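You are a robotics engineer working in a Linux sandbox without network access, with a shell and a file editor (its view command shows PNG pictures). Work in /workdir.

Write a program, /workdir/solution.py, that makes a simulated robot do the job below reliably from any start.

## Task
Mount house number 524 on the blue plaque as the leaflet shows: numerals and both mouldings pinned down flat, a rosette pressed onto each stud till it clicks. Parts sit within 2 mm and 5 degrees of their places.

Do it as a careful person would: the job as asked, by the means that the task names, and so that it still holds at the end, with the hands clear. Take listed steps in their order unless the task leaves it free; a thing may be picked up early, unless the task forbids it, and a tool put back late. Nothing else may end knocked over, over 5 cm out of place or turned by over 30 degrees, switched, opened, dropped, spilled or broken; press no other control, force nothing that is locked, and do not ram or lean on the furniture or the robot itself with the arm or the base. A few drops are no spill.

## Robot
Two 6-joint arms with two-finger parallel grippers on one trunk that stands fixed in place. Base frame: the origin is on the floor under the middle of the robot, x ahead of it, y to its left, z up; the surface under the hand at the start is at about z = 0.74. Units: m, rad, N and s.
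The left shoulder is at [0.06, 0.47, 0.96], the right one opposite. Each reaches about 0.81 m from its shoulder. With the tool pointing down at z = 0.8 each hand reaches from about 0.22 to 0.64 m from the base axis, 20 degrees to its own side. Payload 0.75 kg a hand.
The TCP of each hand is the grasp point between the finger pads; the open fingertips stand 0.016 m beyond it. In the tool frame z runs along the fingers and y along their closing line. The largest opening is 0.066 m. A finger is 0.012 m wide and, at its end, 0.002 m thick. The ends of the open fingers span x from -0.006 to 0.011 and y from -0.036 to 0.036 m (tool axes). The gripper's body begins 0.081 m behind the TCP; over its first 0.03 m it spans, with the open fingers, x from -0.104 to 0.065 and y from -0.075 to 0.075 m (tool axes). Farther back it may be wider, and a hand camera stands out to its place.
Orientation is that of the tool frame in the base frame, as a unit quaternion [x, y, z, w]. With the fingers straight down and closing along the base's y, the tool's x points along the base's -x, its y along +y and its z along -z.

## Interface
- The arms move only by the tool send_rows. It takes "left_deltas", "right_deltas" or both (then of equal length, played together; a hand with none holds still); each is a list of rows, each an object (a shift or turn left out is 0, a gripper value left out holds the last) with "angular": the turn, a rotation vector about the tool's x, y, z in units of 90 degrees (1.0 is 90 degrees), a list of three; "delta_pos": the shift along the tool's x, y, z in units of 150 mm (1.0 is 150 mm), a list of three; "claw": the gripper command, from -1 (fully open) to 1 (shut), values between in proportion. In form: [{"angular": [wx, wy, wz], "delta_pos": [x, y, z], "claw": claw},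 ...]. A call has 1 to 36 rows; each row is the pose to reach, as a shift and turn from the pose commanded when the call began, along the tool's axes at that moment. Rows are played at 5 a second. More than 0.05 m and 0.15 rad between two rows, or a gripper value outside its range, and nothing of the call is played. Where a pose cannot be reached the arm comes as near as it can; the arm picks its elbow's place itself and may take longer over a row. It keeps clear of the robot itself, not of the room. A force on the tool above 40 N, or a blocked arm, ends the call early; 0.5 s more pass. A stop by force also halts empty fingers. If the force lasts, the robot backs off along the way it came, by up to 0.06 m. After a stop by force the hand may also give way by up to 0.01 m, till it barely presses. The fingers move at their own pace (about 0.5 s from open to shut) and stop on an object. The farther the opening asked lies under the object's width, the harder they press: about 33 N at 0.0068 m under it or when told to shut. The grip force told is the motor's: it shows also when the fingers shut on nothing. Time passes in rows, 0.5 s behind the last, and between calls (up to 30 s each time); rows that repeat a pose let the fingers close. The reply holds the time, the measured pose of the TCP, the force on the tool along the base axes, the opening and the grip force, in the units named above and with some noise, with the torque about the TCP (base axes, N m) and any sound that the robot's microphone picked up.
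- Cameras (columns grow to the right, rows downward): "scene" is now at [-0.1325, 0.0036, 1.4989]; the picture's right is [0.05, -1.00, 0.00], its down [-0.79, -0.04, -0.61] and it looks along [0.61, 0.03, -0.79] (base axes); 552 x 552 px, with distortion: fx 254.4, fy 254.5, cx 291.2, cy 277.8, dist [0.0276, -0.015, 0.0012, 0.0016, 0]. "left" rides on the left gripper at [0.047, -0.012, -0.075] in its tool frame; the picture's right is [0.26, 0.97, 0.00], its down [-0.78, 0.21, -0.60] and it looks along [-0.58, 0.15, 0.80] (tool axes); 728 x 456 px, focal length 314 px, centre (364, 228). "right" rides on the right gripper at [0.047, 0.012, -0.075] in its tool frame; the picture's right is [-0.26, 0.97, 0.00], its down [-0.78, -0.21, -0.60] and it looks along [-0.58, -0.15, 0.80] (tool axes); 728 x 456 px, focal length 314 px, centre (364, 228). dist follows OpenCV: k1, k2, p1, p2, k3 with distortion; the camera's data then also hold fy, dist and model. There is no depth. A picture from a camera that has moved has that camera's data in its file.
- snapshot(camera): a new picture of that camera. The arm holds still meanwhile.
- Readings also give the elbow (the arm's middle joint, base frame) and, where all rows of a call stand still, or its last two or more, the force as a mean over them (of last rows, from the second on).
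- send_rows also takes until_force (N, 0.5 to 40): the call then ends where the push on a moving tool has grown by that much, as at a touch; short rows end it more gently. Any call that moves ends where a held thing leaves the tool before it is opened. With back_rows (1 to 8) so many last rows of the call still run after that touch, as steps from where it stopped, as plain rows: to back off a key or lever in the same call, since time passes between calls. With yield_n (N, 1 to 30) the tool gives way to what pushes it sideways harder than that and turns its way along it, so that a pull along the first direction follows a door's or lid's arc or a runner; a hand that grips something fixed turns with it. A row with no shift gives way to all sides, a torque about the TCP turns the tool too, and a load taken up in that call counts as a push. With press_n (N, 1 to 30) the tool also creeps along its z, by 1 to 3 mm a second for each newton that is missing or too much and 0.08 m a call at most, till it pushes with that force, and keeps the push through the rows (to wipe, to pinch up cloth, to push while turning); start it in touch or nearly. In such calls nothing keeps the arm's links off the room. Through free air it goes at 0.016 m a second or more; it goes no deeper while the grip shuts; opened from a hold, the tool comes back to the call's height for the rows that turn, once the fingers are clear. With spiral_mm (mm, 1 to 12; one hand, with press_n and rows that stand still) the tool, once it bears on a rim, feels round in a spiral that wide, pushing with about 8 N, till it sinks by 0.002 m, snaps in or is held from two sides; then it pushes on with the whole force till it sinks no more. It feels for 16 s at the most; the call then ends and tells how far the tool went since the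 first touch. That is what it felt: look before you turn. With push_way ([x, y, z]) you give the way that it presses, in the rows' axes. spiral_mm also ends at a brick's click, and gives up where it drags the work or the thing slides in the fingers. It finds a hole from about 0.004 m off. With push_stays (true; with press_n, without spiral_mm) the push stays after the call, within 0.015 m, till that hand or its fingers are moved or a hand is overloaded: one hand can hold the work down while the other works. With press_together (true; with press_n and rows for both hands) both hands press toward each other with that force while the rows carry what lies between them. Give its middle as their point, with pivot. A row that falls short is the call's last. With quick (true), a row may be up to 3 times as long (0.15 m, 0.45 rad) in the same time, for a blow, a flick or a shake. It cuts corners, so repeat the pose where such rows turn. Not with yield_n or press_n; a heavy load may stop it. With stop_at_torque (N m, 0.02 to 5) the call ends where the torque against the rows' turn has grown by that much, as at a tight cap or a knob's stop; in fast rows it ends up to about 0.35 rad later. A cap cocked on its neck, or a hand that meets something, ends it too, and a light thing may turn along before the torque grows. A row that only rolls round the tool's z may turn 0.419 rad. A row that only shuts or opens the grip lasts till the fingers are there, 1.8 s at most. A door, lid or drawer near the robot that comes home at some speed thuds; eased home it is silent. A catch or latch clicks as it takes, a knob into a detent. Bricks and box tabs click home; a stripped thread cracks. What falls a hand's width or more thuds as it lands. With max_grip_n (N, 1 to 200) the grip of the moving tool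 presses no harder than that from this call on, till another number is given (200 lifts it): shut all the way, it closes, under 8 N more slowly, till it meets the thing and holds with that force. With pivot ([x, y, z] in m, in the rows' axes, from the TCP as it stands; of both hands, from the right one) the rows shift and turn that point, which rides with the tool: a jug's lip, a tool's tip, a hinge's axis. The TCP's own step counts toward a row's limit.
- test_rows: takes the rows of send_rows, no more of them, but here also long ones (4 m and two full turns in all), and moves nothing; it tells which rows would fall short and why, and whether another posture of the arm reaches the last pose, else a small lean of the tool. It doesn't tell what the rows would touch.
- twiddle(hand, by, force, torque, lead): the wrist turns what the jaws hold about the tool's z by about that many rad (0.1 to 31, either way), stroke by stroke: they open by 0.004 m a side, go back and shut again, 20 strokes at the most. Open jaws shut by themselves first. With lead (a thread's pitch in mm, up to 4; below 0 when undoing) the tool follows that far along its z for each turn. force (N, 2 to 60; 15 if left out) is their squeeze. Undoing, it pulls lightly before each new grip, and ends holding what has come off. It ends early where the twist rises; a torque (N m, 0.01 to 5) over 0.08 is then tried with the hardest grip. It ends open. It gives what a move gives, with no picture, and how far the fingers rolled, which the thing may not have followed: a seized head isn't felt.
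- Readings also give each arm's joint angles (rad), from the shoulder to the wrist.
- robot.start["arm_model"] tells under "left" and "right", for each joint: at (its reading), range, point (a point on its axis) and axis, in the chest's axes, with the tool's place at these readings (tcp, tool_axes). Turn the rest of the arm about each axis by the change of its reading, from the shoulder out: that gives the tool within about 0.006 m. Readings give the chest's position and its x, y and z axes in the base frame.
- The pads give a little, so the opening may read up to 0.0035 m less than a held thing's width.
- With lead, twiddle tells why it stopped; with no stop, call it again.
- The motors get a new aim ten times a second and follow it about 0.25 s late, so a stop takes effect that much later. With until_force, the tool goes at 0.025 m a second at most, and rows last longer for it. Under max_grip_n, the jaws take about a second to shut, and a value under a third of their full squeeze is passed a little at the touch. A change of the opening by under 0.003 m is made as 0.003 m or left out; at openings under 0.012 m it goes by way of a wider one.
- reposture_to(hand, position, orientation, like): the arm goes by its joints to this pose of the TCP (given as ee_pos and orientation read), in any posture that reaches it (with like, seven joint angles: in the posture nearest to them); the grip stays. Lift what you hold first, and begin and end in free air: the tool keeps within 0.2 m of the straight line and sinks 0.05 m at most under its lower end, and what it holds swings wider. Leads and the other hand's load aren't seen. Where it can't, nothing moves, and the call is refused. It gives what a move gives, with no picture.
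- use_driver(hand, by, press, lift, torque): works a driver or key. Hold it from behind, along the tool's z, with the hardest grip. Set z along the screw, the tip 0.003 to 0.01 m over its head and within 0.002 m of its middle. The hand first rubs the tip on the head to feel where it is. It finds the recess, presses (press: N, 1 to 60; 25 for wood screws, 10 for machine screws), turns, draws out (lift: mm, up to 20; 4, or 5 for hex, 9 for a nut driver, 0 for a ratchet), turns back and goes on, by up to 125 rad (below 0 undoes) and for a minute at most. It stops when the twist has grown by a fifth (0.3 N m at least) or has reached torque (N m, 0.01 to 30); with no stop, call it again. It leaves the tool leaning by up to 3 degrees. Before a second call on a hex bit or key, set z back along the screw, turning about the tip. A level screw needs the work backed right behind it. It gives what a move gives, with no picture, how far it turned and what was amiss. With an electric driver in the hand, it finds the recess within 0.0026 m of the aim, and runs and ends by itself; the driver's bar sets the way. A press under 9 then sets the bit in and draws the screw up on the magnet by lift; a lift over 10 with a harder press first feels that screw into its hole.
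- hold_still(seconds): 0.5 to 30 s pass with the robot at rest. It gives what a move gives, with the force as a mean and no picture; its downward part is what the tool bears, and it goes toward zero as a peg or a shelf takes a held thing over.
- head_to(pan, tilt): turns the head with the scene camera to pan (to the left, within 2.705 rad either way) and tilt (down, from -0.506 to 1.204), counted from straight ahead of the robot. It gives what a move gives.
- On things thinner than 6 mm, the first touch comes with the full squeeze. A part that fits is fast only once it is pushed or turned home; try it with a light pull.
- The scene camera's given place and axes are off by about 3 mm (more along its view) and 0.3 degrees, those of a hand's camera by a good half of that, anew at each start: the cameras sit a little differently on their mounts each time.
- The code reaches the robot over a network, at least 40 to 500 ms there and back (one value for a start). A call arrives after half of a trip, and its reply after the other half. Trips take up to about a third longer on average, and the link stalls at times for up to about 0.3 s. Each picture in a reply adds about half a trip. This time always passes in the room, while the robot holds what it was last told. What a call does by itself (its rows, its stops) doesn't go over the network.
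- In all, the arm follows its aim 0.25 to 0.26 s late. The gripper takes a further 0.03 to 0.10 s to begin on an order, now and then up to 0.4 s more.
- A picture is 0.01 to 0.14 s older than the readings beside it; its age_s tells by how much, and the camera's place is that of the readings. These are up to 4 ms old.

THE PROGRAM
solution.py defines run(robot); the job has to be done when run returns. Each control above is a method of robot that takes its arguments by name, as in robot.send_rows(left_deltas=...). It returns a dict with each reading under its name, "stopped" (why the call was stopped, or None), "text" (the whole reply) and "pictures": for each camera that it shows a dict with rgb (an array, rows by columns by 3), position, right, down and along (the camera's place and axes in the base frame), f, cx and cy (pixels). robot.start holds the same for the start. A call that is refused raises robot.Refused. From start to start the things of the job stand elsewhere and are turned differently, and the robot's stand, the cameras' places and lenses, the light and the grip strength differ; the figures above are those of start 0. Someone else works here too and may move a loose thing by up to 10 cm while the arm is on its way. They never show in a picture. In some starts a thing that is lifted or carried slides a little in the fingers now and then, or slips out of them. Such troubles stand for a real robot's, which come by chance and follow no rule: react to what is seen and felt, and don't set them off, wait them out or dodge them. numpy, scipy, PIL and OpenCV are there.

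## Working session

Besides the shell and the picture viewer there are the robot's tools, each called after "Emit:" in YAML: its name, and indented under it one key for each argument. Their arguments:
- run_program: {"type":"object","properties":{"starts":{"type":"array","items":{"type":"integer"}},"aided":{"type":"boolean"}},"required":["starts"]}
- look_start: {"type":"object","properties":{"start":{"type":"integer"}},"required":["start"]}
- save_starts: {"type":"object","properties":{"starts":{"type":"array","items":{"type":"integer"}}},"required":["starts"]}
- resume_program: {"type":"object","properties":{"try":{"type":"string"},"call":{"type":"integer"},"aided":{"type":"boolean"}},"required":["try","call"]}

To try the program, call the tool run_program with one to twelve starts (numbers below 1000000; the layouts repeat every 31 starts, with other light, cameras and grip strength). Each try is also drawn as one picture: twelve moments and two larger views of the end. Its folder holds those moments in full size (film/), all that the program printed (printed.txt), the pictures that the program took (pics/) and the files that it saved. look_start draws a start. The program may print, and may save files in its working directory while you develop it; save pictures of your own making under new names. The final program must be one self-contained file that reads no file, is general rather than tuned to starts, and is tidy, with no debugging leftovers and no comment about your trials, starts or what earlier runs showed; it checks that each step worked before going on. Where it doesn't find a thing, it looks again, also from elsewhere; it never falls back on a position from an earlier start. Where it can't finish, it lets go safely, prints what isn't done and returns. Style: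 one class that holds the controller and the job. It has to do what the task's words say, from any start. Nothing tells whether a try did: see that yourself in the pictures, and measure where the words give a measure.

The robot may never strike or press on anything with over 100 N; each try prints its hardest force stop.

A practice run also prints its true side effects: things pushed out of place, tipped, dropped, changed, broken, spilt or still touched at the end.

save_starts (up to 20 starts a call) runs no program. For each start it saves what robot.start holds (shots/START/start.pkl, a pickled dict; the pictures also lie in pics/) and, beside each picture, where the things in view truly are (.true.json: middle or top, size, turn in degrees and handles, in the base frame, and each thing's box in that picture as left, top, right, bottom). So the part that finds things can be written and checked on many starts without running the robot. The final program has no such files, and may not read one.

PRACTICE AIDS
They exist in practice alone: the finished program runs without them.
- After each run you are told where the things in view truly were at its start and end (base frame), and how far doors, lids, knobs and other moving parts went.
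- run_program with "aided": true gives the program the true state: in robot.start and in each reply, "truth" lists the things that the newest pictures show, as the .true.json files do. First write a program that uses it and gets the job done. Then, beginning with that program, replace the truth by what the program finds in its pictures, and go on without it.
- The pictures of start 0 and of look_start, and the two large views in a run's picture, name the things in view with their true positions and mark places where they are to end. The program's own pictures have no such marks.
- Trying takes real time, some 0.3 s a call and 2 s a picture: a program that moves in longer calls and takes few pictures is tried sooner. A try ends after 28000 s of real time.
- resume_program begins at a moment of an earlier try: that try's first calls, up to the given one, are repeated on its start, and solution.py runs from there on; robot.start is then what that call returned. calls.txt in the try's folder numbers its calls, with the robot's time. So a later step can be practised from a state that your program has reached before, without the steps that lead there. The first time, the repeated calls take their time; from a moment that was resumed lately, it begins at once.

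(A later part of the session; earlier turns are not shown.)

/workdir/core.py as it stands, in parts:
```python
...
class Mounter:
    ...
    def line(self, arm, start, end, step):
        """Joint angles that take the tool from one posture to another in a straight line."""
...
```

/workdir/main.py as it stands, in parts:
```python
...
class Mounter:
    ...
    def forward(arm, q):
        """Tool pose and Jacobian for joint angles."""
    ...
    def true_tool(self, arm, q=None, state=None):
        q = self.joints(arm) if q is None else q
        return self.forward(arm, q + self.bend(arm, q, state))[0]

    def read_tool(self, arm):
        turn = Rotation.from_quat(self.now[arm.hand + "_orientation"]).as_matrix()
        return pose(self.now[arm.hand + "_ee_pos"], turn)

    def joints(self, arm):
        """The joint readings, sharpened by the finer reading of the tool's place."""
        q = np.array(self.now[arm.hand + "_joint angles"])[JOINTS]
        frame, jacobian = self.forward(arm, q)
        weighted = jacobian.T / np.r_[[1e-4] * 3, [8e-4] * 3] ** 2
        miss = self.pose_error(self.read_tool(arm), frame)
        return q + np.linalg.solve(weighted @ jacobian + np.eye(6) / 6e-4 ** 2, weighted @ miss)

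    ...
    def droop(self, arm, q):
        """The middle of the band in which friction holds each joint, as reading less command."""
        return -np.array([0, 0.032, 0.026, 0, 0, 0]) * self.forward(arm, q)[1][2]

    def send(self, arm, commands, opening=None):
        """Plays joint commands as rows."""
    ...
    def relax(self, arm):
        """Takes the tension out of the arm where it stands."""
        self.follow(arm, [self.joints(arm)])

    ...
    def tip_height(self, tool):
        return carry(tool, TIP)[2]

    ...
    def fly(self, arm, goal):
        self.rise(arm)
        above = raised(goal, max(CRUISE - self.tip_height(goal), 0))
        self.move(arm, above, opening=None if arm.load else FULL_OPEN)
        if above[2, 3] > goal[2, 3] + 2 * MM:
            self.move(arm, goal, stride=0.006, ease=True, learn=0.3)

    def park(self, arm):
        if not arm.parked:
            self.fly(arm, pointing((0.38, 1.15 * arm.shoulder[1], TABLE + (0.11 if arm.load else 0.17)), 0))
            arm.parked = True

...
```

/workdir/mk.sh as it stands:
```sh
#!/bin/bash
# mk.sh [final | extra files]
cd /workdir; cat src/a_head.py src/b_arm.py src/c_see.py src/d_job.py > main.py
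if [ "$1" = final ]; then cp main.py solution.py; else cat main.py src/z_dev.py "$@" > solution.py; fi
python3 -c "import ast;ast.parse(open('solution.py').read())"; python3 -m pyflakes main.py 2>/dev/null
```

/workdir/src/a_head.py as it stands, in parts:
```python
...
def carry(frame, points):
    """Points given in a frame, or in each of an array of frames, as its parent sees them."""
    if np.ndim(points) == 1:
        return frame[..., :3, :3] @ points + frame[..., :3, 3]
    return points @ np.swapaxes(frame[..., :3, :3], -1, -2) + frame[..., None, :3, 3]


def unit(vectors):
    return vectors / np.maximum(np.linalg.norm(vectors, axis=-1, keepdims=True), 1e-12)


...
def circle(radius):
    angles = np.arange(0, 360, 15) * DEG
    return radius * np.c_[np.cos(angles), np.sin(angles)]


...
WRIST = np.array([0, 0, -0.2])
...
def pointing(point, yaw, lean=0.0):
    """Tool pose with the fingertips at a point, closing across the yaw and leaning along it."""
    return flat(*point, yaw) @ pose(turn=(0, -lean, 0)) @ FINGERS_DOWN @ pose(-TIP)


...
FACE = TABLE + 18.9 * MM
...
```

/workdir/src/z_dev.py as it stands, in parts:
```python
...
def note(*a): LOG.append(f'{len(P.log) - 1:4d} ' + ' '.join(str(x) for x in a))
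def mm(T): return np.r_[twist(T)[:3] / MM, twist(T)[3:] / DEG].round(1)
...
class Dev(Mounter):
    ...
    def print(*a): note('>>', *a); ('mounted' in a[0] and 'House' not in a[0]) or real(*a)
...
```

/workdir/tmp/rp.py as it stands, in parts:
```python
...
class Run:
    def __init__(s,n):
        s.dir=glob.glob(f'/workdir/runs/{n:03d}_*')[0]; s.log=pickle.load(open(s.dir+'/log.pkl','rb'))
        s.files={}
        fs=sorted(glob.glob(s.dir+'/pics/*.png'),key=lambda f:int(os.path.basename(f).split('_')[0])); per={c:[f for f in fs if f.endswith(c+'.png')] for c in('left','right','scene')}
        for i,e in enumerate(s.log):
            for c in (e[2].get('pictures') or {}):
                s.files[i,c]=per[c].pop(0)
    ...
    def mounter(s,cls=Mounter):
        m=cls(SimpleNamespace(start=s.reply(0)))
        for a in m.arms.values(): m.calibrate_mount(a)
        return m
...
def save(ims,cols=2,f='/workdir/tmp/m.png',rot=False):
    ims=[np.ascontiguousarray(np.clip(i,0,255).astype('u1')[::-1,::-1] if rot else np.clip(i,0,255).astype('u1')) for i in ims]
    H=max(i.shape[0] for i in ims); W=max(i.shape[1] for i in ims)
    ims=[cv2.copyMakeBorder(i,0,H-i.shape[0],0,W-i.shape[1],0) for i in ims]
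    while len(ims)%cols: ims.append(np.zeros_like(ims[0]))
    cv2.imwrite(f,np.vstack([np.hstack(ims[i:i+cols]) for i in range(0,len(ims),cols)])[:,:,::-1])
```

```bash
cd /workdir/tmp; sed -i 's/def __init__(s,n):/def __init__(s,n,start="*"):/; s#runs/{n:03d}_\*#runs/{n:03d}_start{start}#' rp.py; cat > t1.py <<'EOF'
from rp import *
r=Run(23,1); m=r.mounter()
for i in (347,348): print(r.log[i][2]['text'][:900]); print()
a=m.arms['right']
for i in list(range(292,309))+list(range(343,357)):
    if r.log[i][0]!='send_rows': continue
    m.now=r.log[i][2]; q=m.joints(a); c=r.log[i+1][3]['arms']['right']['command']
    j=i-1
    while 'left_ee_pos' not in r.log[j][2]: j-=1
    m.now=r.log[j][2]; q0=m.joints(a); c0=r.log[i][3]['arms']['right']['command']
    print(i,len(r.log[i][1]['right_deltas']),'dq',((q-q0)*1e3).round(1),'dc',((c-c0)*1e3).round(1),'e',((q-c-m.droop(a,q))*1e3).round(1),'play',(r.log[i][3]['arms']['right']['play'][:,1:3].T.ravel()*1e3).round(1))
EOF
python3 t1.py
```

```text
t: 636.0
left_ee_pos: [0.3839, 0.5404, 0.9253]
left_orientation: [-0.03, 1.0, -0.01, 0.0]
left_contact_force: [-0.2, 0.0, 1.0]
left_ft_torque: [0.0, 0.03, 0.04]
left_finger_gap: 0.0659
left_grasp_force: 0.0
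left_joint angles: [-0.225, 0.014, 0.0, 2.019, 0.023, 1.112, -0.176]
left_elbow: [0.122, 0.484, 1.2591]
right_ee_pos: [0.2714, -0.131, 0.7756]
right_orientation: [0.569, 0.82, -0.033, 0.049]
right_contact_force: [1.7, 3.4, 39.8]
right_ft_torque: [-0.09, 0.1, -0.09]
right_finger_gap: 0.0191
right_grasp_force: 22.6
right_joint angles: [1.058, 0.532, 0.0, 1.833, -0.119, 0.853, 2.351]
right_elbow: [0.1599, -0.2929, 1.1881]
right joints allow a turn about the tool's z of: [0.698, -5.411]
chest position: [-0.0002, 0.0001, 0.9598]
chest axes: [[1.0, 0.0, 0.0004], [0.0, 1.0, -0.0002], [-0.0004, 0.0002, 1.0]]
head pan, tilt: [-0.003, 0.808]

t: 637.9
left_ee_pos: [0.3839, 0.5404, 0.9253]
left_orientation: [-0.03, 1.0, -0.01, 0.0]
left_contact_force: [-0.2, 0.5, -0.3]
left_ft_torque: [0.0, 0.01, -0.02]
left_finger_gap: 0.0659
left_grasp_force: 0.0
left_joint angles: [-0.225, 0.014, 0.0, 2.019, 0.021, 1.112, -0.176]
left_elbow: [0.122, 0.484, 1.2591]
right_ee_pos: [0.2715, -0.1309, 0.7761]
right_orientation: [0.568, 0.821, -0.032, 0.049]
right_contact_force: [0.7, 0.2, 7.8]
right_ft_torque: [-0.05, 0.07, -0.04]
right_finger_gap: 0.0191
right_grasp_force: 22.0
right_joint angles: [1.058, 0.531, 0.0, 1.833, -0.12, 0.853, 2.353]
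right_elbow: [0.1599, -0.2929, 1.1881]
right joints allow a turn about the tool's z of: [0.698, -5.411]
chest position: [0.0001, 0.0, 0.9598]
chest axes: [[1.0, 0.0, 0.0001], [0.0, 1.0, 0.0], [-0.0001, 0.0, 1.0]]
head pan, tilt: [-0.003, 0.808]

293 10 dq [ -2.7  36.3  20.8  -5.3 -60.9  -3.1] dc [ -3.   33.3  41.6  -8.4 -70.6  -2.3] e [  1.5  -2.9 -16.7   5.   12.8   3.3] play [ 4.  17.  10.7  6. ]
294 7 dq [  0.   11.1  11.    6.9 -25.6  -2. ] dc [ -0.4  15.6   8.8  10.4 -24.   -2. ] e [  1.9  -7.4 -14.5   1.5  11.2   3.3] play [ 3.4 17.  13.7  6. ]
296 6 dq [ -0.3  15.7  -9.4  -2.2 -14.2  -0.3] dc [  1.5  17.8 -29.4  -8.   -4.2   2. ] e [ 0.1 -9.6  5.4  7.3  1.2  1.1] play [ 5.4 17.  14.1  6. ]
297 6 dq [ -0.4 -10.4 -13.2  -0.1  51.4  -0.2] dc [  0.  -47.7  -8.1   5.8  47.3   1.6] e [-0.3 27.8  0.5  1.4  5.3 -0.8] play [ 5.4 17.  14.1  6. ]
299 5 dq [  0.2   9.7   8.    0.9 -26.4   0.3] dc [ -0.4  37.7  28.    0.4 -37.7  -0.4] e [  0.3  -0.2 -19.5   1.8  16.6  -0. ] play [ 5.4 17.  14.1  6. ]
301 4 dq [ -0.4  16.5 -26.1 -10.8   7.5   1.8] dc [  0.4  16.5 -38.3  -8.3  16.7   1.3] e [-0.5 -0.3 -7.3 -0.7  7.4  0.4] play [ 2.8 17.  16.8  6. ]
302 5 dq [ -0.6   0.8   5.5   5.3 -20.    0.8] dc [  2.    5.5  23.8   6.9 -20.3  -0.3] e [ -3.1  -5.1 -25.7  -2.2   7.7   1.5] play [ 2.8 17.  16.8  6. ]
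303 7 dq [  1.2 -20.   -1.8   2.1  55.9  -0.6] dc [  0.  -50.4 -26.2  -1.   56.7   1.8] e [-2.  25.6 -1.3  0.8  6.8 -0.9] play [ 2.8 17.  16.8  6. ]
305 24 dq [ -12.4 -147.9  411.9   93.3 -500.5  -94.8] dc [ -14.6 -151.   426.8   86.4 -509.4  -87.8] e [  0.3  28.7 -16.6   7.7  15.7  -7.9] play [ 2.8 17.  16.8  6. ]
307 4 dq [  1.2   5.9 -27.7 -13.8  22.6  11.9] dc [  4.2  39.6 -45.  -14.   33.4  14.8] e [ -2.8  -5.1   0.7   7.9   4.9 -10.8] play [ 2.8 20.  16.8  6. ]
308 5 dq [  0.1   0.7   8.1   3.9 -22.8   1.5] dc [ -0.    6.6  22.6   7.8 -24.1  -1.4] e [ -2.7 -11.  -13.9   4.    6.3  -7.9] play [ 2.8 20.  16.8  6. ]
343 5 dq [ -3.6  11.1   6.8   6.1 -27.   -5.3] dc [ -2.8   9.5   7.7   3.7 -24.8 -11.1] e [  0.9  -2.5 -14.3   6.6  13.5   0.4] play [ 4.7 20.  12.2  5.2]
344 4 dq [ 0.6  2.7  1.5 -3.1 -7.9  3.1] dc [ 3.5  8.1  0.7 -6.9 -8.7  8.1] e [ -2.   -8.  -13.5  10.4  14.4  -4.6] play [ 4.7 20.  12.2  5.2]
345 3 dq [-0.3  8.1  0.8  1.5 -3.7 -1.9] dc [-2.  22.   0.5 11.8 12.8 -4.6] e [ -0.3 -21.9 -13.2   0.1  -2.1  -1.9] play [ 4.7 20.  12.2  5.2]
346 3 dq [-0.6  0.3  0.3  0.6 -1.5  0.7] dc [-0.3 23.   7.5  2.1 -4.7 -1.9] e [ -0.6 -44.6 -20.4  -1.4   1.    0.7] play [ 4.7 20.  12.2  5.2]
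347 3 dq [-0.4  0.2 -0.1  0.9 -0.1 -1.6] dc [-0.6 12.8  6.   1.2 -2.2  0.7] e [ -0.4 -57.2 -26.5  -1.6   3.1  -1.6] play [ 4.7 20.  12.2  5.2]
348 3 dq [ 0.6 -1.3  0.3 -1.6 -0.1  0.9] dc [-0.4 12.7  5.7  1.5 -0.8 -1.6] e [  0.6 -71.1 -32.   -4.6   3.8   0.9] play [ 4.7 20.  12.2  5.2]
349 2 dq [ -0.6 -36.1 -23.   -2.4   2.1   3.5] dc [  0.6 -71.1 -32.   -4.6   3.8   0.9] e [ -0.6 -36.6 -23.7  -2.4   2.1   3.5] play [ 4.7 20.  12.2  5.2]
350 4 dq [-0.2 -1.1 -0.5  1.  -0.2 -6.4] dc [0. 0. 0. 0. 0. 0.] e [ -0.9 -37.7 -24.2  -1.4   2.   -3. ] play [ 4.7 20.  12.2  5.2]
351 8 dq [  -0.6 -128.2  -32.7    1.6   75.3   -9.4] dc [  -0.9 -121.7  -46.4    4.6   85.2  -16.4] e [ -0.6 -44.6 -11.7  -4.4  -7.9   4.1] play [ 4.7 20.  12.2  5.2]
352 24 dq [  -43.9   -42.6    79.9   118.4   -70.2 -2384.8] dc [  -48.7   -25.7    97.6   113.1   -80.4 -2383.7] e [  4.2 -61.1 -29.4   0.9   2.3   3. ] play [ 4.7 20.  12.2  5.2]
354 17 dq [ -1.6  58.8  14.2   4.4 -76.5  -4.2] dc [ -0.   61.1  17.5   4.3 -77.3   1.2] e [  2.7 -63.6 -32.4   1.1   3.   -2.3] play [ 4.7 20.  12.2  5.2]
355 20 dq [ -2.5  29.6   8.8  -2.3 -33.9   4.9] dc [ -0.5  30.8   7.5   1.6 -29.2   5.6] e [  0.7 -64.7 -30.9  -2.8  -1.7  -3. ] play [ 7.7 20.  15.2  5.2]
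356 3 dq [  1.4 -10.3   0.4  -2.    2.5   4.2] dc [  0.7 -33.2 -13.5  -2.8   0.3  -3. ] e [  1.4 -41.9 -17.1  -2.    0.4   4.2] play [ 7.7 20.  15.2  5.2]
```

View /workdir/runs/023_start1/film.png

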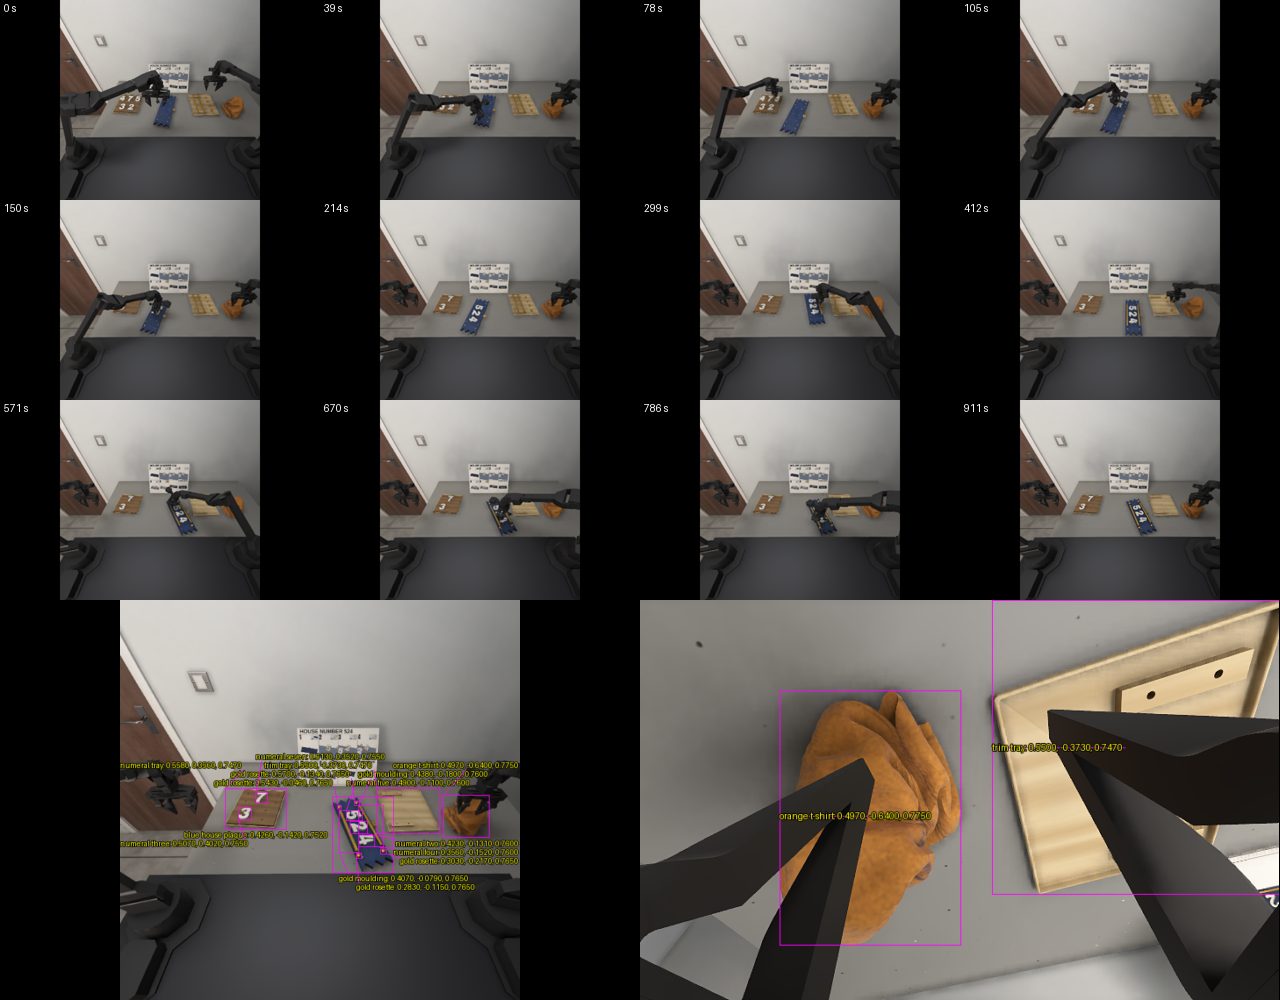

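```bash
cd /workdir/tmp; cat > t1.py <<'EOF'
from rp import *
D=[]
for k,(n,s) in enumerate(((22,10),(23,10),(23,0),(23,1))):
    r=Run(n,s); m=r.mounter()
    for i in range(2,min(len(r.log)-1,340 if s==1 else 999)):
        e=r.log[i]
        if e[0]!='send_rows' or e[2]['stopped']: continue
        h='left' if 'left_deltas' in e[1] else 'right'; a=m.arms[h]
        m.now=e[2]; q=m.joints(a); c=r.log[i+1][3]['arms'][h]['command']; tip=m.tip_height(m.true_tool(a,q,e[3]['state']))
        j=i-1
        while 'left_ee_pos' not in r.log[j][2]: j-=1
        m.now=r.log[j][2]; q0=m.joints(a); c0=e[3]['arms'][h]['command']
        D.append(np.r_[k,h=='right',tip,len(e[1][h+'_deltas']),q-q0,c-c0,q-c-m.droop(a,q),q0-c0-m.droop(a,q0),m.forward(a,q)[1][2]])
D=np.array(D); np.save('D.npy',D)
import matplotlib; matplotlib.use('Agg'); import matplotlib.pyplot as plt
D=D[D[:,2]>FACE+.0155]
f,ax=plt.subplots(4,4,figsize=(16,12))
for row,(k,h) in enumerate((((0,1),1),((2,),1),((3,),1),((3,),0))):
    d=D[np.isin(D[:,0],k)&(D[:,1]==h)]
    for col,j in enumerate((0,1,2,4)):
        x=d[:,4+j]*1e3; ax[row,col].scatter(np.arcsinh(x/5),d[:,16+j]*1e3,c=d[:,22+j]*1e3,cmap='coolwarm',s=14); ax[row,col].grid(); ax[row,col].set_title(f'{k} {h} j{j}')
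plt.tight_layout(); plt.savefig('m.png',dpi=80)
EOF
python3 t1.py
```

```text
Traceback (most recent call last):
  File "/workdir/tmp/t1.py", line 15, in <module>
    import matplotlib; matplotlib.use('Agg'); import matplotlib.pyplot as plt
    ^^^^^^^^^^^^^^^^^
ModuleNotFoundError: No module named 'matplotlib'
```

```bash
cd /workdir/tmp; cat >> rp.py <<'EOF'
def scatter(x,y,c=None,title='',xl=None,yl=None,W=380,H=260,xt=None):
    im=np.full((H,W,3),255,'u1'); xl=xl or (x.min()-1e-9,x.max()+1e-9); yl=yl or (y.min()-1e-9,y.max()+1e-9)
    X=lambda v:int(30+(v-xl[0])/(xl[1]-xl[0])*(W-40)); Y=lambda v:int(H-18-(v-yl[0])/(yl[1]-yl[0])*(H-36))
    def ticks(l):
        s=10**np.floor(np.log10((l[1]-l[0])/4)); s*=[1,2,5,10][np.searchsorted([1.5,3.5,7.5],(l[1]-l[0])/5/s)]; return [(t,f'{t:g}') for t in np.round(np.arange(np.ceil(l[0]/s),l[1]/s+.01)*s,6)]
    for t,s in xt or ticks(xl): cv2.line(im,(X(t),18),(X(t),H-18),(215,)*3); cv2.putText(im,s,(X(t)-8,H-5),0,.35,(0,0,0))
    for t,s in ticks(yl): cv2.line(im,(30,Y(t)),(W-10,Y(t)),(215,)*3); cv2.putText(im,s,(0,Y(t)+4),0,.35,(0,0,0))
    c=np.zeros(len(x)) if c is None else (c-np.min(c))/max(np.ptp(c),1e-9)
    for a,b,k in zip(x,y,c): cv2.circle(im,(X(a),Y(b)),2,(int(255*k),60,int(255*(1-k))),-1)
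    cv2.putText(im,title,(40,12),0,.45,(0,0,0)); return im
EOF
cat > t2.py <<'EOF'
from rp import *
D=np.load('D.npy'); D=D[D[:,2]>FACE+.0155]; ims=[]
for row,(k,h) in enumerate((((0,1),1),((2,),1),((3,),1),((3,),0))):
    d=D[np.isin(D[:,0],k)&(D[:,1]==h)]
    for col,j in enumerate((0,1,2,4)):
        ims.append(scatter(np.arcsinh(d[:,4+j]*1e3/5),d[:,16+j]*1e3,d[:,22+j],f'{k} {h} j{j}',(-5.5,5.5),(-30,35) if j in(1,2) else (-18,18),xt=[(np.arcsinh(t/5),str(t)) for t in (-300,-50,-10,0,10,50,300)]))
save(ims,4)
EOF
python3 t2.py
```

```text
(no output)
```

View /workdir/tmp/m.png

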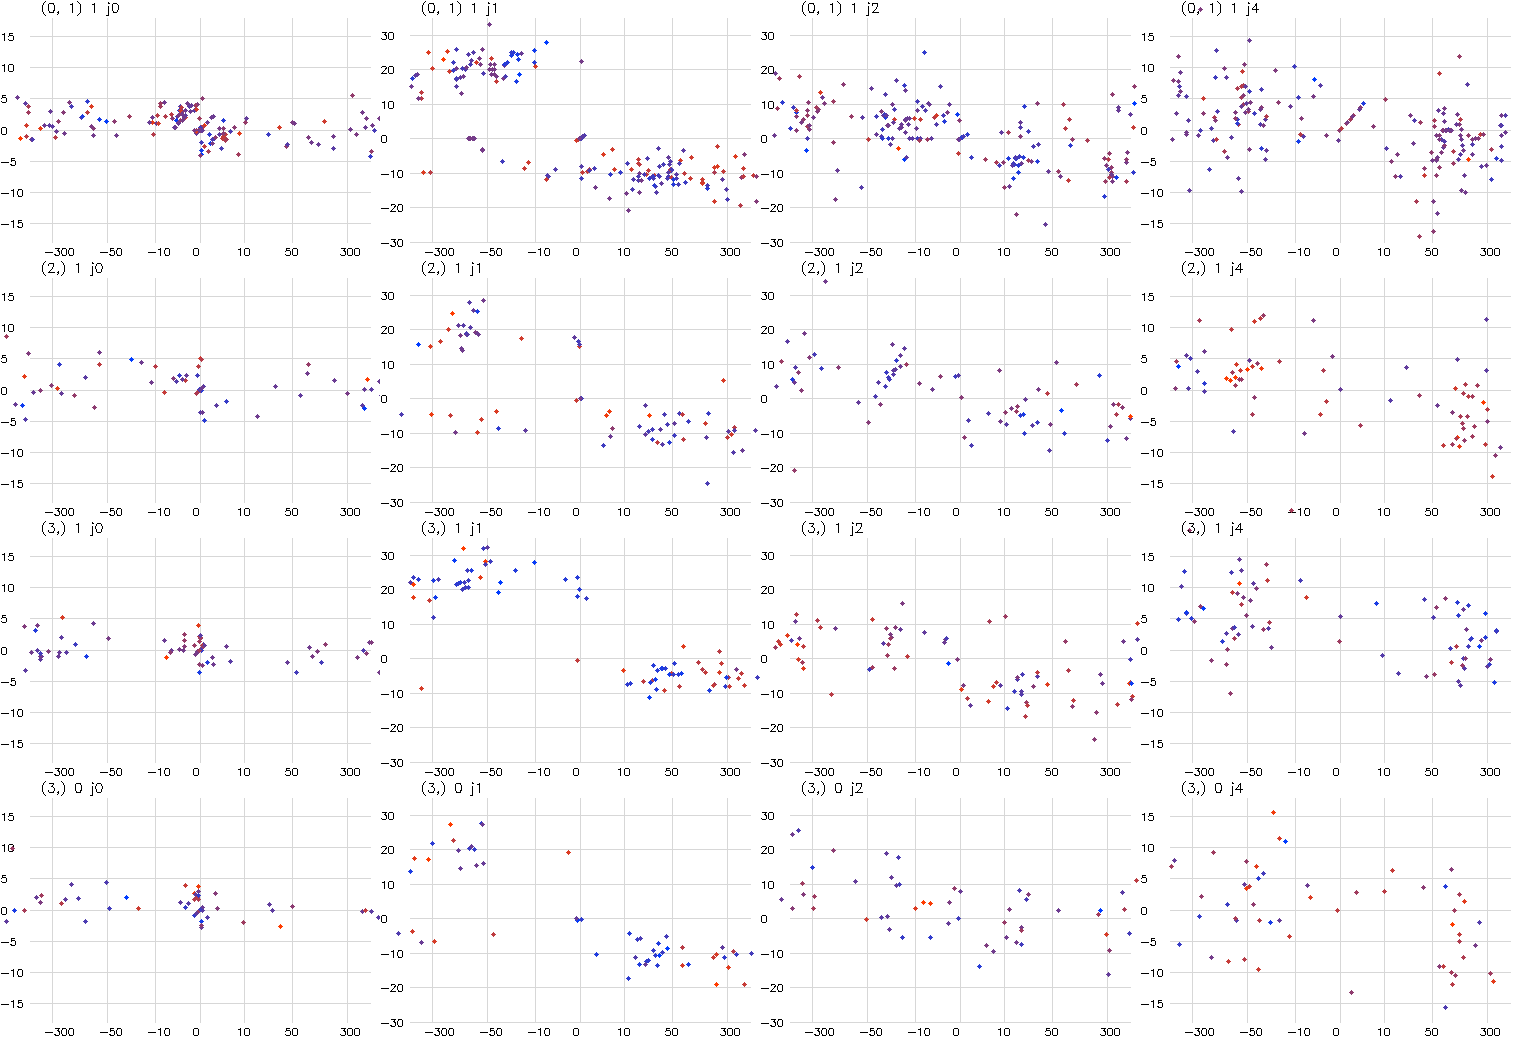

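```bash
cd /workdir/tmp; sed -i 's/m.forward(a,q)\[1\]\[2\]\])/m.forward(a,q)[1][2],q,c,i])/; /^import matplotlib/,$d' t1.py; python3 t1.py; cat > t2.py <<'EOF'
from rp import *
D=np.load('D.npy'); D=D[D[:,2]>FACE+.0155]; ims=[]
W=np.linspace(3,900,18000)
for row,(k,h) in enumerate((((0,1),1),((2,),1),((3,),1),((3,),0),((0,1),0))):
    d=D[np.isin(D[:,0],k)&(D[:,1]==h)]; res={}
    for col,j in enumerate((0,1,2,3,4,5)):
        ok=np.abs(d[:,4+j])>.008; x=d[ok]; s=np.sign(x[:,4+j]); e=x[:,16+j].copy()
        for g in (1,-1): e[s==g]-=np.median(e[s==g])
        e=np.clip(e,-.012,.012); res[j]=np.full(len(d),np.nan); res[j][ok]=e
        out=[]
        for q in (x[:,34+j],x[:,40+j]):
            p=np.abs(np.exp(1j*W[:,None]*q)@e)**2/len(e)/e.var(); out.append((W[p.argmax()].round(1),p.max().round(1)))
        print(k,h,j,len(e),'sd',(e.std()*1e3).round(1),out)
    ok=~np.isnan(res[2]+res[4]+res[1]); print('corr',np.corrcoef([res[j][ok] for j in (1,2,4)]).round(2)[[0,0,1],[1,2,2]])
EOF
python3 t2.py
```

```text
(0, 1) 1 0 73 sd 2.0 [(809.0, 7.2), (698.8, 7.6)]
(0, 1) 1 1 155 sd 5.2 [(52.7, 7.2), (619.3, 7.5)]
(0, 1) 1 2 154 sd 6.1 [(784.5, 8.1), (200.3, 7.2)]
(0, 1) 1 3 90 sd 2.9 [(280.3, 10.8), (26.9, 8.0)]
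(0, 1) 1 4 167 sd 4.8 [(175.8, 6.1), (398.5, 4.4)]
(0, 1) 1 5 115 sd 3.3 [(810.8, 10.7), (215.4, 8.8)]
corr [-0.31  0.31 -0.8 ]
(2,) 1 0 38 sd 2.9 [(397.6, 8.7), (477.4, 5.2)]
(2,) 1 1 63 sd 6.0 [(601.3, 6.3), (733.9, 4.8)]
(2,) 1 2 66 sd 5.7 [(644.1, 5.6), (651.8, 6.1)]
(2,) 1 3 19 sd 2.8 [(290.6, 4.3), (392.6, 2.6)]
(2,) 1 4 67 sd 4.7 [(744.2, 7.2), (604.5, 6.2)]
(2,) 1 5 43 sd 3.7 [(808.1, 7.6), (449.3, 6.4)]
corr [-0.57  0.38 -0.73]
(3,) 1 0 37 sd 2.1 [(553.9, 10.7), (740.9, 6.2)]
(3,) 1 1 74 sd 4.0 [(590.5, 6.7), (255.8, 5.7)]
(3,) 1 2 66 sd 5.9 [(4.2, 8.8), (785.5, 9.0)]
(3,) 1 3 38 sd 2.6 [(44.2, 5.7), (377.2, 4.4)]
(3,) 1 4 76 sd 4.7 [(19.9, 7.3), (19.6, 6.9)]
(3,) 1 5 49 sd 3.0 [(280.2, 9.4), (740.6, 5.7)]
corr [-0.53  0.35 -0.66]
(3,) 0 0 27 sd 2.3 [(857.5, 6.2), (198.2, 4.4)]
(3,) 0 1 50 sd 5.5 [(721.7, 6.2), (736.9, 8.1)]
(3,) 0 2 44 sd 6.9 [(303.6, 8.1), (610.8, 5.6)]
(3,) 0 3 12 sd 1.9 [(297.5, 3.7), (748.0, 2.7)]
(3,) 0 4 50 sd 6.4 [(354.2, 4.5), (354.4, 6.9)]
(3,) 0 5 32 sd 3.4 [(238.2, 6.6), (614.7, 4.7)]
corr [-0.55  0.46 -0.79]
(0, 1) 0 0 44 sd 2.3 [(232.5, 9.0), (62.0, 8.5)]
(0, 1) 0 1 90 sd 5.3 [(104.0, 9.2), (118.3, 11.0)]
(0, 1) 0 2 80 sd 6.1 [(174.3, 9.6), (809.0, 11.8)]
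(0, 1) 0 3 6 sd 1.5 [(265.7, 0.8), (661.1, 2.2)]
(0, 1) 0 4 91 sd 5.3 [(85.0, 6.8), (434.7, 5.1)]
(0, 1) 0 5 50 sd 3.6 [(285.4, 8.0), (485.8, 6.0)]
corr [-0.73  0.41 -0.66]
```

```bash
cd /workdir/tmp; cat > t2.py <<'EOF'
from rp import *
D=np.load('D.npy'); D=D[D[:,2]>FACE+.0155]; ims=[]
r=Run(23,0); m=r.mounter()
for row,(k,h) in enumerate((((0,),1),((2,),1),((3,),1),((1,),0))):
    d=D[np.isin(D[:,0],k)&(D[:,1]==h)]; a=m.arms['right' if h else 'left']
    d=d[(np.abs(d[:,[5,6,8]])>.005).all(1)&(np.abs(d[:,4:10]).max(1)<.25)]
    E=d[:,16:22].copy()
    for j in range(6):
        s=np.sign(d[:,4+j])
        for g in (1,-1): E[s==g,j]-=np.median(E[s==g,j])
    C=[];M=[]
    for x,e in zip(d,E):
        T,J=m.forward(a,x[34:40]); rad=unit((carry(T,WRIST)-a.shoulder)*[1,1,0]); tan=np.cross([0,0,1],rad)
        f=lambda v:np.r_[v[:3]@rad,v[:3]@tan,v[2],v[3:]@tan]*1e3
        C.append(f(J@e)); M.append(f(J@x[10:16]))
    C=np.array(C);M=np.array(M); print(k,h,len(C),'mad r,t,z,pitch',(1.48*np.median(np.abs(C),0)).round(2),'joints',(1480*np.median(np.abs(E),0)).round(1))
    ims+=[scatter(d[:,-1],C[:,0],None,'radial err vs call',yl=(-6,6)),scatter(np.arcsinh(M[:,0]/2),C[:,0],None,'radial err vs radial cmd',yl=(-6,6)),scatter(E[:,2]*1e3,E[:,4]*1e3,None,'elbow vs wrist',(-20,20),(-20,20)),scatter(E[:,2]*1e3,E[:,1]*1e3,None,'elbow vs shoulder',(-20,20),(-20,20))]
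save(ims,4)
EOF
python3 t2.py
```

```text
(0,) 1 42 mad r,t,z,pitch [0.79 0.78 1.24 3.45] joints [1.3 2.4 4.8 3.  4.5 3.3]
(2,) 1 31 mad r,t,z,pitch [0.81 0.8  1.67 3.37] joints [1.6 2.8 3.6 2.5 2.7 2.8]
(3,) 1 33 mad r,t,z,pitch [0.84 0.93 1.48 3.43] joints [0.5 3.  5.  3.  4.9 3.4]
(1,) 0 23 mad r,t,z,pitch [0.98 1.1  1.58 4.32] joints [2.  3.7 4.2 1.7 2.5 2.9]
```

View /workdir/tmp/m.png

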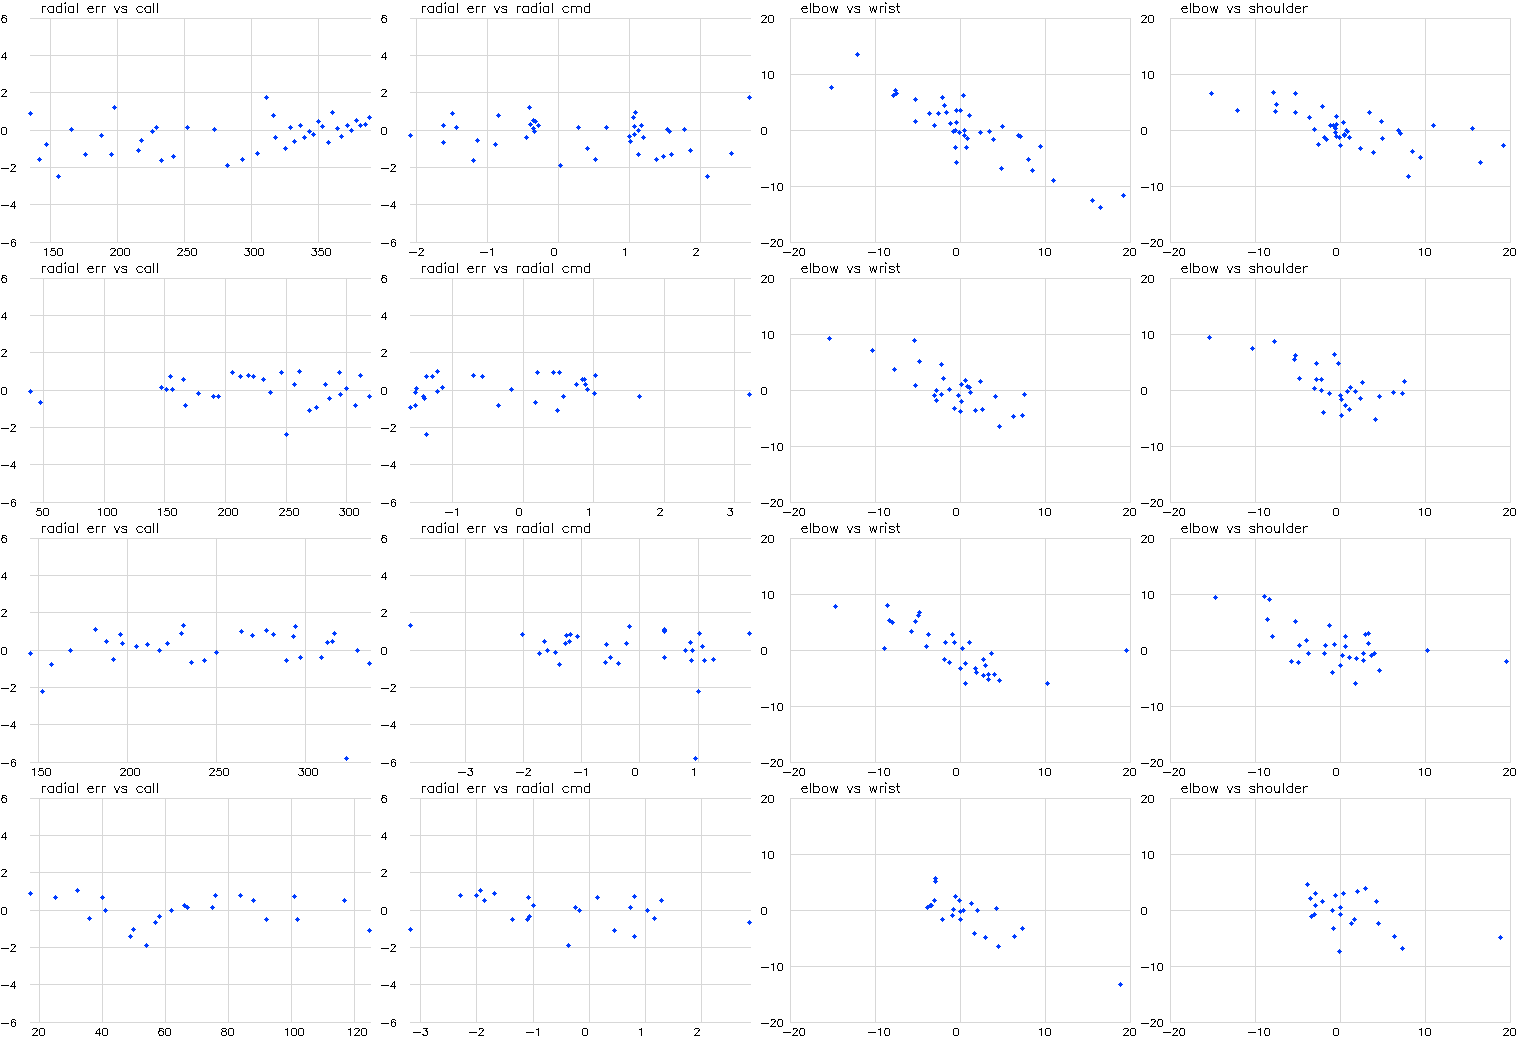

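```bash
cd /workdir; cat > expI.py <<'EOF'
class Ex(Dev):
    def work(m):
        a = m.arms['right']; m.park(m.arms['left'])
        m.fly(a, pointing((0.45, -0.15, 0.84), 0.5))
        def show(tag):
            q = m.joints(a); note(tag, 't', m.now['t'], ((q - a.command - m.droop(a, q)) * 1e3).round(1), mm(m.read_tool(a))[:3])
        def repo(q):
            f = m.forward(a, q)[0]; a.command = q
            m.now = m.robot.reposture_to(hand='right', position=f[:3, 3].tolist(), orientation=Rotation.from_matrix(f[:3, :3]).as_quat().tolist(), like=list(m.now['right_joint angles']))
        m.relax(a)
        for i in range(8): m.send(a, [a.command]); show('still1')
        for i in range(6): m.send(a, [a.command] * 6); show('still6')
        for i in range(4): repo(a.command); show('repo0')
        d = np.array([3, 5, 5, 5, -10, 5]) * 1e-3
        for i in range(12): repo(a.command + d); show('repo+')
        for i in range(12): m.send(a, [a.command + d / 2, a.command + d]); show('rows+')
        for i in range(12): repo(a.command - 2 * d); show('repo-')
EOF
./mk.sh expI.py
```

```text
(no output)
```

Emit:
run_program:
  starts: [0]

```text
start 0: the program ran to its end; ended at 61 s after 59 calls; force stops 0; side effects: none; picture: runs/024_start0/film.png
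truly, at the start (base frame, m): blue house plaque middle [0.549, 0.036, 0.752], turned 90.0 degrees; numeral five middle [0.551, 0.316, 0.755], turned -99.0 degrees; numeral two middle [0.448, 0.369, 0.755], turned -99.0 degrees; numeral four middle [0.575, 0.47, 0.755], turned -99.0 degrees; gold moulding middle [0.567, -0.276, 0.755], turned 9.0 degrees; gold moulding middle [0.575, -0.331, 0.755], turned 9.0 degrees; gold rosette middle [0.5, -0.418, 0.75], turned 99.0 degrees; gold rosette middle [0.558, -0.409, 0.75], turned 99.0 degrees; gold rosette middle [0.615, -0.4, 0.75], turned 99.0 degrees; gold rosette middle [0.673, -0.392, 0.75], turned 99.0 degrees; trim tray middle [0.578, -0.345, 0.747], turned -81.0 degrees; orange t-shirt middle [0.497, -0.59, 0.775], its own corners (two of the hem, then the upper outer ends) [[0.416, -0.585, 0.742], [0.492, -0.567, 0.741], [0.513, -0.688, 0.741], [0.436, -0.517, 0.743]], the middle of its top edge [0.589, -0.643, 0.742], 17% lying open; numeral tray middle [0.509, 0.402, 0.747], turned -99.0 degrees
truly, at the end (base frame, m): blue house plaque middle [0.549, 0.036, 0.752], turned 90.0 degrees; numeral five middle [0.551, 0.316, 0.755], turned -99.0 degrees; numeral two middle [0.448, 0.369, 0.755], turned -99.0 degrees; numeral four middle [0.575, 0.47, 0.755], turned -99.0 degrees; gold moulding middle [0.567, -0.276, 0.755], turned 9.0 degrees; gold moulding middle [0.575, -0.331, 0.755], turned 9.0 degrees; gold rosette middle [0.5, -0.418, 0.75], turned 99.0 degrees; gold rosette middle [0.558, -0.409, 0.75], turned 99.0 degrees; gold rosette middle [0.615, -0.4, 0.75], turned 99.0 degrees; numeral three middle [0.461, 0.452, 0.755], turned -99.0 degrees; trim tray middle [0.578, -0.345, 0.747], turned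 -81.0 degrees; numeral tray middle [0.509, 0.402, 0.747], turned -99.0 degrees; numeral seven middle [0.563, 0.393, 0.755], turned -99.0 degrees; house number leaflet middle [0.801, 0.067, 0.873], turned -83.0 degrees; orange t-shirt middle [0.497, -0.59, 0.775], its own corners (two of the hem, then the upper outer ends) [[0.416, -0.585, 0.742], [0.492, -0.567, 0.741], [0.513, -0.688, 0.741], [0.436, -0.517, 0.743]], the middle of its top edge [0.589, -0.643, 0.742], 17% lying open
```

```bash
cd /workdir; cat runs/024_start0/notes.txt
```

```text
   6 still1 t 11.1 [-0.4  0.4 -0.7  0.8 -0.8 -1.5] [ 451.7 -150.4  853.6]
   7 still1 t 11.8 [-0.5  0.1 -0.2  0.7 -1.1 -1.6] [ 451.7 -150.5  853.6]
   8 still1 t 12.6 [-0.5  0.1 -0.2  0.7 -1.1 -1.6] [ 451.7 -150.5  853.6]
   9 still1 t 13.4 [-0.5  0.1 -0.2  0.7 -1.1 -1.6] [ 451.7 -150.5  853.6]
  10 still1 t 14.2 [-0.5  0.1 -0.2  0.7 -1.1 -1.6] [ 451.7 -150.5  853.6]
  11 still1 t 14.9 [-0.5  0.2 -0.2  0.7 -1.2 -1.6] [ 451.7 -150.5  853.5]
  12 still1 t 15.7 [-0.5  0.2 -0.2  0.7 -1.2 -1.6] [ 451.7 -150.5  853.5]
  13 still1 t 16.5 [-0.6  0.2 -0.1  0.7 -1.1 -1.6] [ 451.7 -150.6  853.5]
  14 still6 t 18.3 [-0.7  0.3 -0.2  0.7 -1.2 -1.6] [ 451.8 -150.6  853.5]
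  15 still6 t 20.0 [-0.7  0.3 -0.2  0.7 -1.2 -1.6] [ 451.8 -150.6  853.5]
  16 still6 t 21.8 [-0.7  0.4 -0.2  0.7 -1.3 -1.6] [ 451.8 -150.6  853.4]
  17 still6 t 23.6 [-0.5  0.4 -0.1 -0.5 -1.2 -1.4] [ 451.8 -150.7  853.4]
  18 still6 t 25.3 [-0.5  0.4 -0.1 -0.5 -1.2 -1.4] [ 451.8 -150.7  853.4]
  19 still6 t 27.1 [-0.6  0.4 -0.2 -0.6 -1.3 -1.4] [ 451.9 -150.7  853.4]
  20 repo0 t 27.9 [-0.6  0.4 -0.2 -0.6 -1.3 -1.4] [ 451.9 -150.7  853.4]
  21 repo0 t 28.7 [-0.5  0.4 -0.1 -0.5 -1.2 -1.4] [ 451.8 -150.7  853.4]
  22 repo0 t 29.4 [-0.5  0.4 -0.1 -0.5 -1.2 -1.4] [ 451.8 -150.7  853.4]
  23 repo0 t 30.2 [-0.5  0.4 -0.1 -0.5 -1.2 -1.4] [ 451.8 -150.7  853.4]
  24 repo+ t 31.0 [-2.  -4.5 -3.4 -4.7  1.3 -6.6] [ 452.  -149.4  852.8]
  25 repo+ t 31.8 [-3.6 -9.4 -5.8 -2.   4.6 -4.7] [ 451.  -147.5  852. ]
  26 repo+ t 32.5 [-0.3 -9.6 -6.3 -7.1  1.9 -5. ] [ 449.5 -144.6  848.4]
  27 repo+ t 33.3 [ -1.2  -5.8 -10.   -3.2   7.   -1.1] [ 447.3 -142.9  843.6]
  28 repo+ t 34.1 [-2.  -8.3 -5.4 -4.6  2.9 -4.6] [ 445.9 -141.9  839.7]
  29 repo+ t 34.9 [ -3.7 -11.8   0.3  -1.8  -3.4  -4.3] [ 444.3 -140.5  836. ]
  30 repo+ t 35.7 [-2.1 -8.5 -2.8 -2.   0.  -0.4] [ 442.  -138.3  831.4]
  31 repo+ t 36.5 [-0.8 -8.3 -6.8 -7.2  4.7 -4.1] [ 440.7 -136.7  828.5]
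  32 repo+ t 37.2 [ -2.6 -12.7  -1.1  -4.8  -3.1  -2.5] [ 439.4 -135.2  825.3]
  33 repo+ t 38.0 [-4.3 -9.1 -5.9 -2.5  5.1 -0.2] [ 437.5 -134.3  821. ]
  34 repo+ t 38.8 [-0.4 -7.8 -8.7 -7.4  6.5  1. ] [ 435.2 -131.7  817.3]
  35 repo+ t 39.6 [-3.6 -7.4 -9.9  1.3  7.2 -4.2] [ 433.6 -130.1  813.7]
  36 rows+ t 40.6 [-2.3 -8.7 -8.3 -3.8  5.8 -6. ] [ 431.8 -128.9  810.1]
  37 rows+ t 41.6 [ -0.1 -10.   -3.   -8.4   0.3   1.2] [ 429.4 -127.5  805.5]
  38 rows+ t 42.6 [-2.5 -5.9 -7.7 -0.8  6.4 -1.8] [ 427.2 -126.1  801. ]
  39 rows+ t 43.6 [ -2.6  -5.7 -12.2  -4.5   6.2  -5.7] [ 426.9 -124.4  798.2]
  40 rows+ t 44.6 [ -2.7  -5.7 -14.1  -4.8  13.   -2.4] [ 424.4 -123.5  795.1]
  41 rows+ t 45.5 [-4.1 -8.6 -6.8 -0.9  3.3 -4.8] [ 422.5 -122.4  790.9]
  42 rows+ t 46.5 [-3.1 -7.5 -5.7 -1.9  1.1 -4.2] [ 420.2 -121.   786.4]
  43 rows+ t 47.5 [-2.7 -8.1 -8.2 -5.3  7.4 -5.8] [ 418.2 -120.2  783.6]
  44 rows+ t 48.4 [ -1.4 -11.9   2.3  -3.2  -3.    0.9] [ 414.9 -119.1  779.3]
  45 rows+ t 49.5 [ -4.1 -10.   -1.6  -1.7   3.4  -3.9] [ 413.4 -118.8  775.7]
  46 rows+ t 50.5 [ -1.4 -10.9  -5.8  -6.4   4.7   2.7] [ 411.9 -116.4  773.4]
  47 rows+ t 51.5 [ -0.7 -10.4  -5.9   2.4   4.    2. ] [ 408.9 -113.8  769.6]
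  48 repo- t 52.4 [ 3.7 -0.2  3.2 -1.4 -1.4  7. ] [ 408.8 -117.8  769.6]
  49 repo- t 53.1 [ 0.4  8.9  7.4  4.9 -6.7  0.8] [ 411.9 -121.8  771.5]
  50 repo- t 53.9 [ 2.3 18.3  9.3  1.5 -6.3  2.3] [ 413.9 -125.5  773.7]
  51 repo- t 54.7 [ 1.1 19.4  9.5  3.9 -6.3 -0.4] [ 417.9 -128.1  780.5]
  52 repo- t 55.5 [  1.1  17.6  15.1   5.9 -12.9   1.2] [ 421.4 -130.7  787.5]
  53 repo- t 56.3 [ 3.4 18.5  5.1  1.8 -2.8  2.9] [ 426.1 -132.   796.9]
  54 repo- t 57.1 [ 1.5 22.9  3.9  2.6  1.   2. ] [ 429.6 -136.1  802.7]
  55 repo- t 57.9 [-0.5 20.8  7.8  7.9 -5.5  2.3] [ 433.7 -138.9  810.2]
  56 repo- t 58.7 [ 2.5 20.2  8.5  3.8 -5.6  3.5] [ 436.7 -141.5  818. ]
  57 repo- t 59.5 [ 4.7 19.4 11.   1.3 -6.9  6.1] [ 439.6 -144.5  825.4]
  58 repo- t 60.3 [ 3.4 20.9  6.8 -0.8 -3.7  5.3] [ 444.2 -148.3  833.5]
  59 repo- t 61.1 [  0.4  17.4  12.6   5.4 -10.4   0.1] [ 447.8 -152.1  841.4]
```

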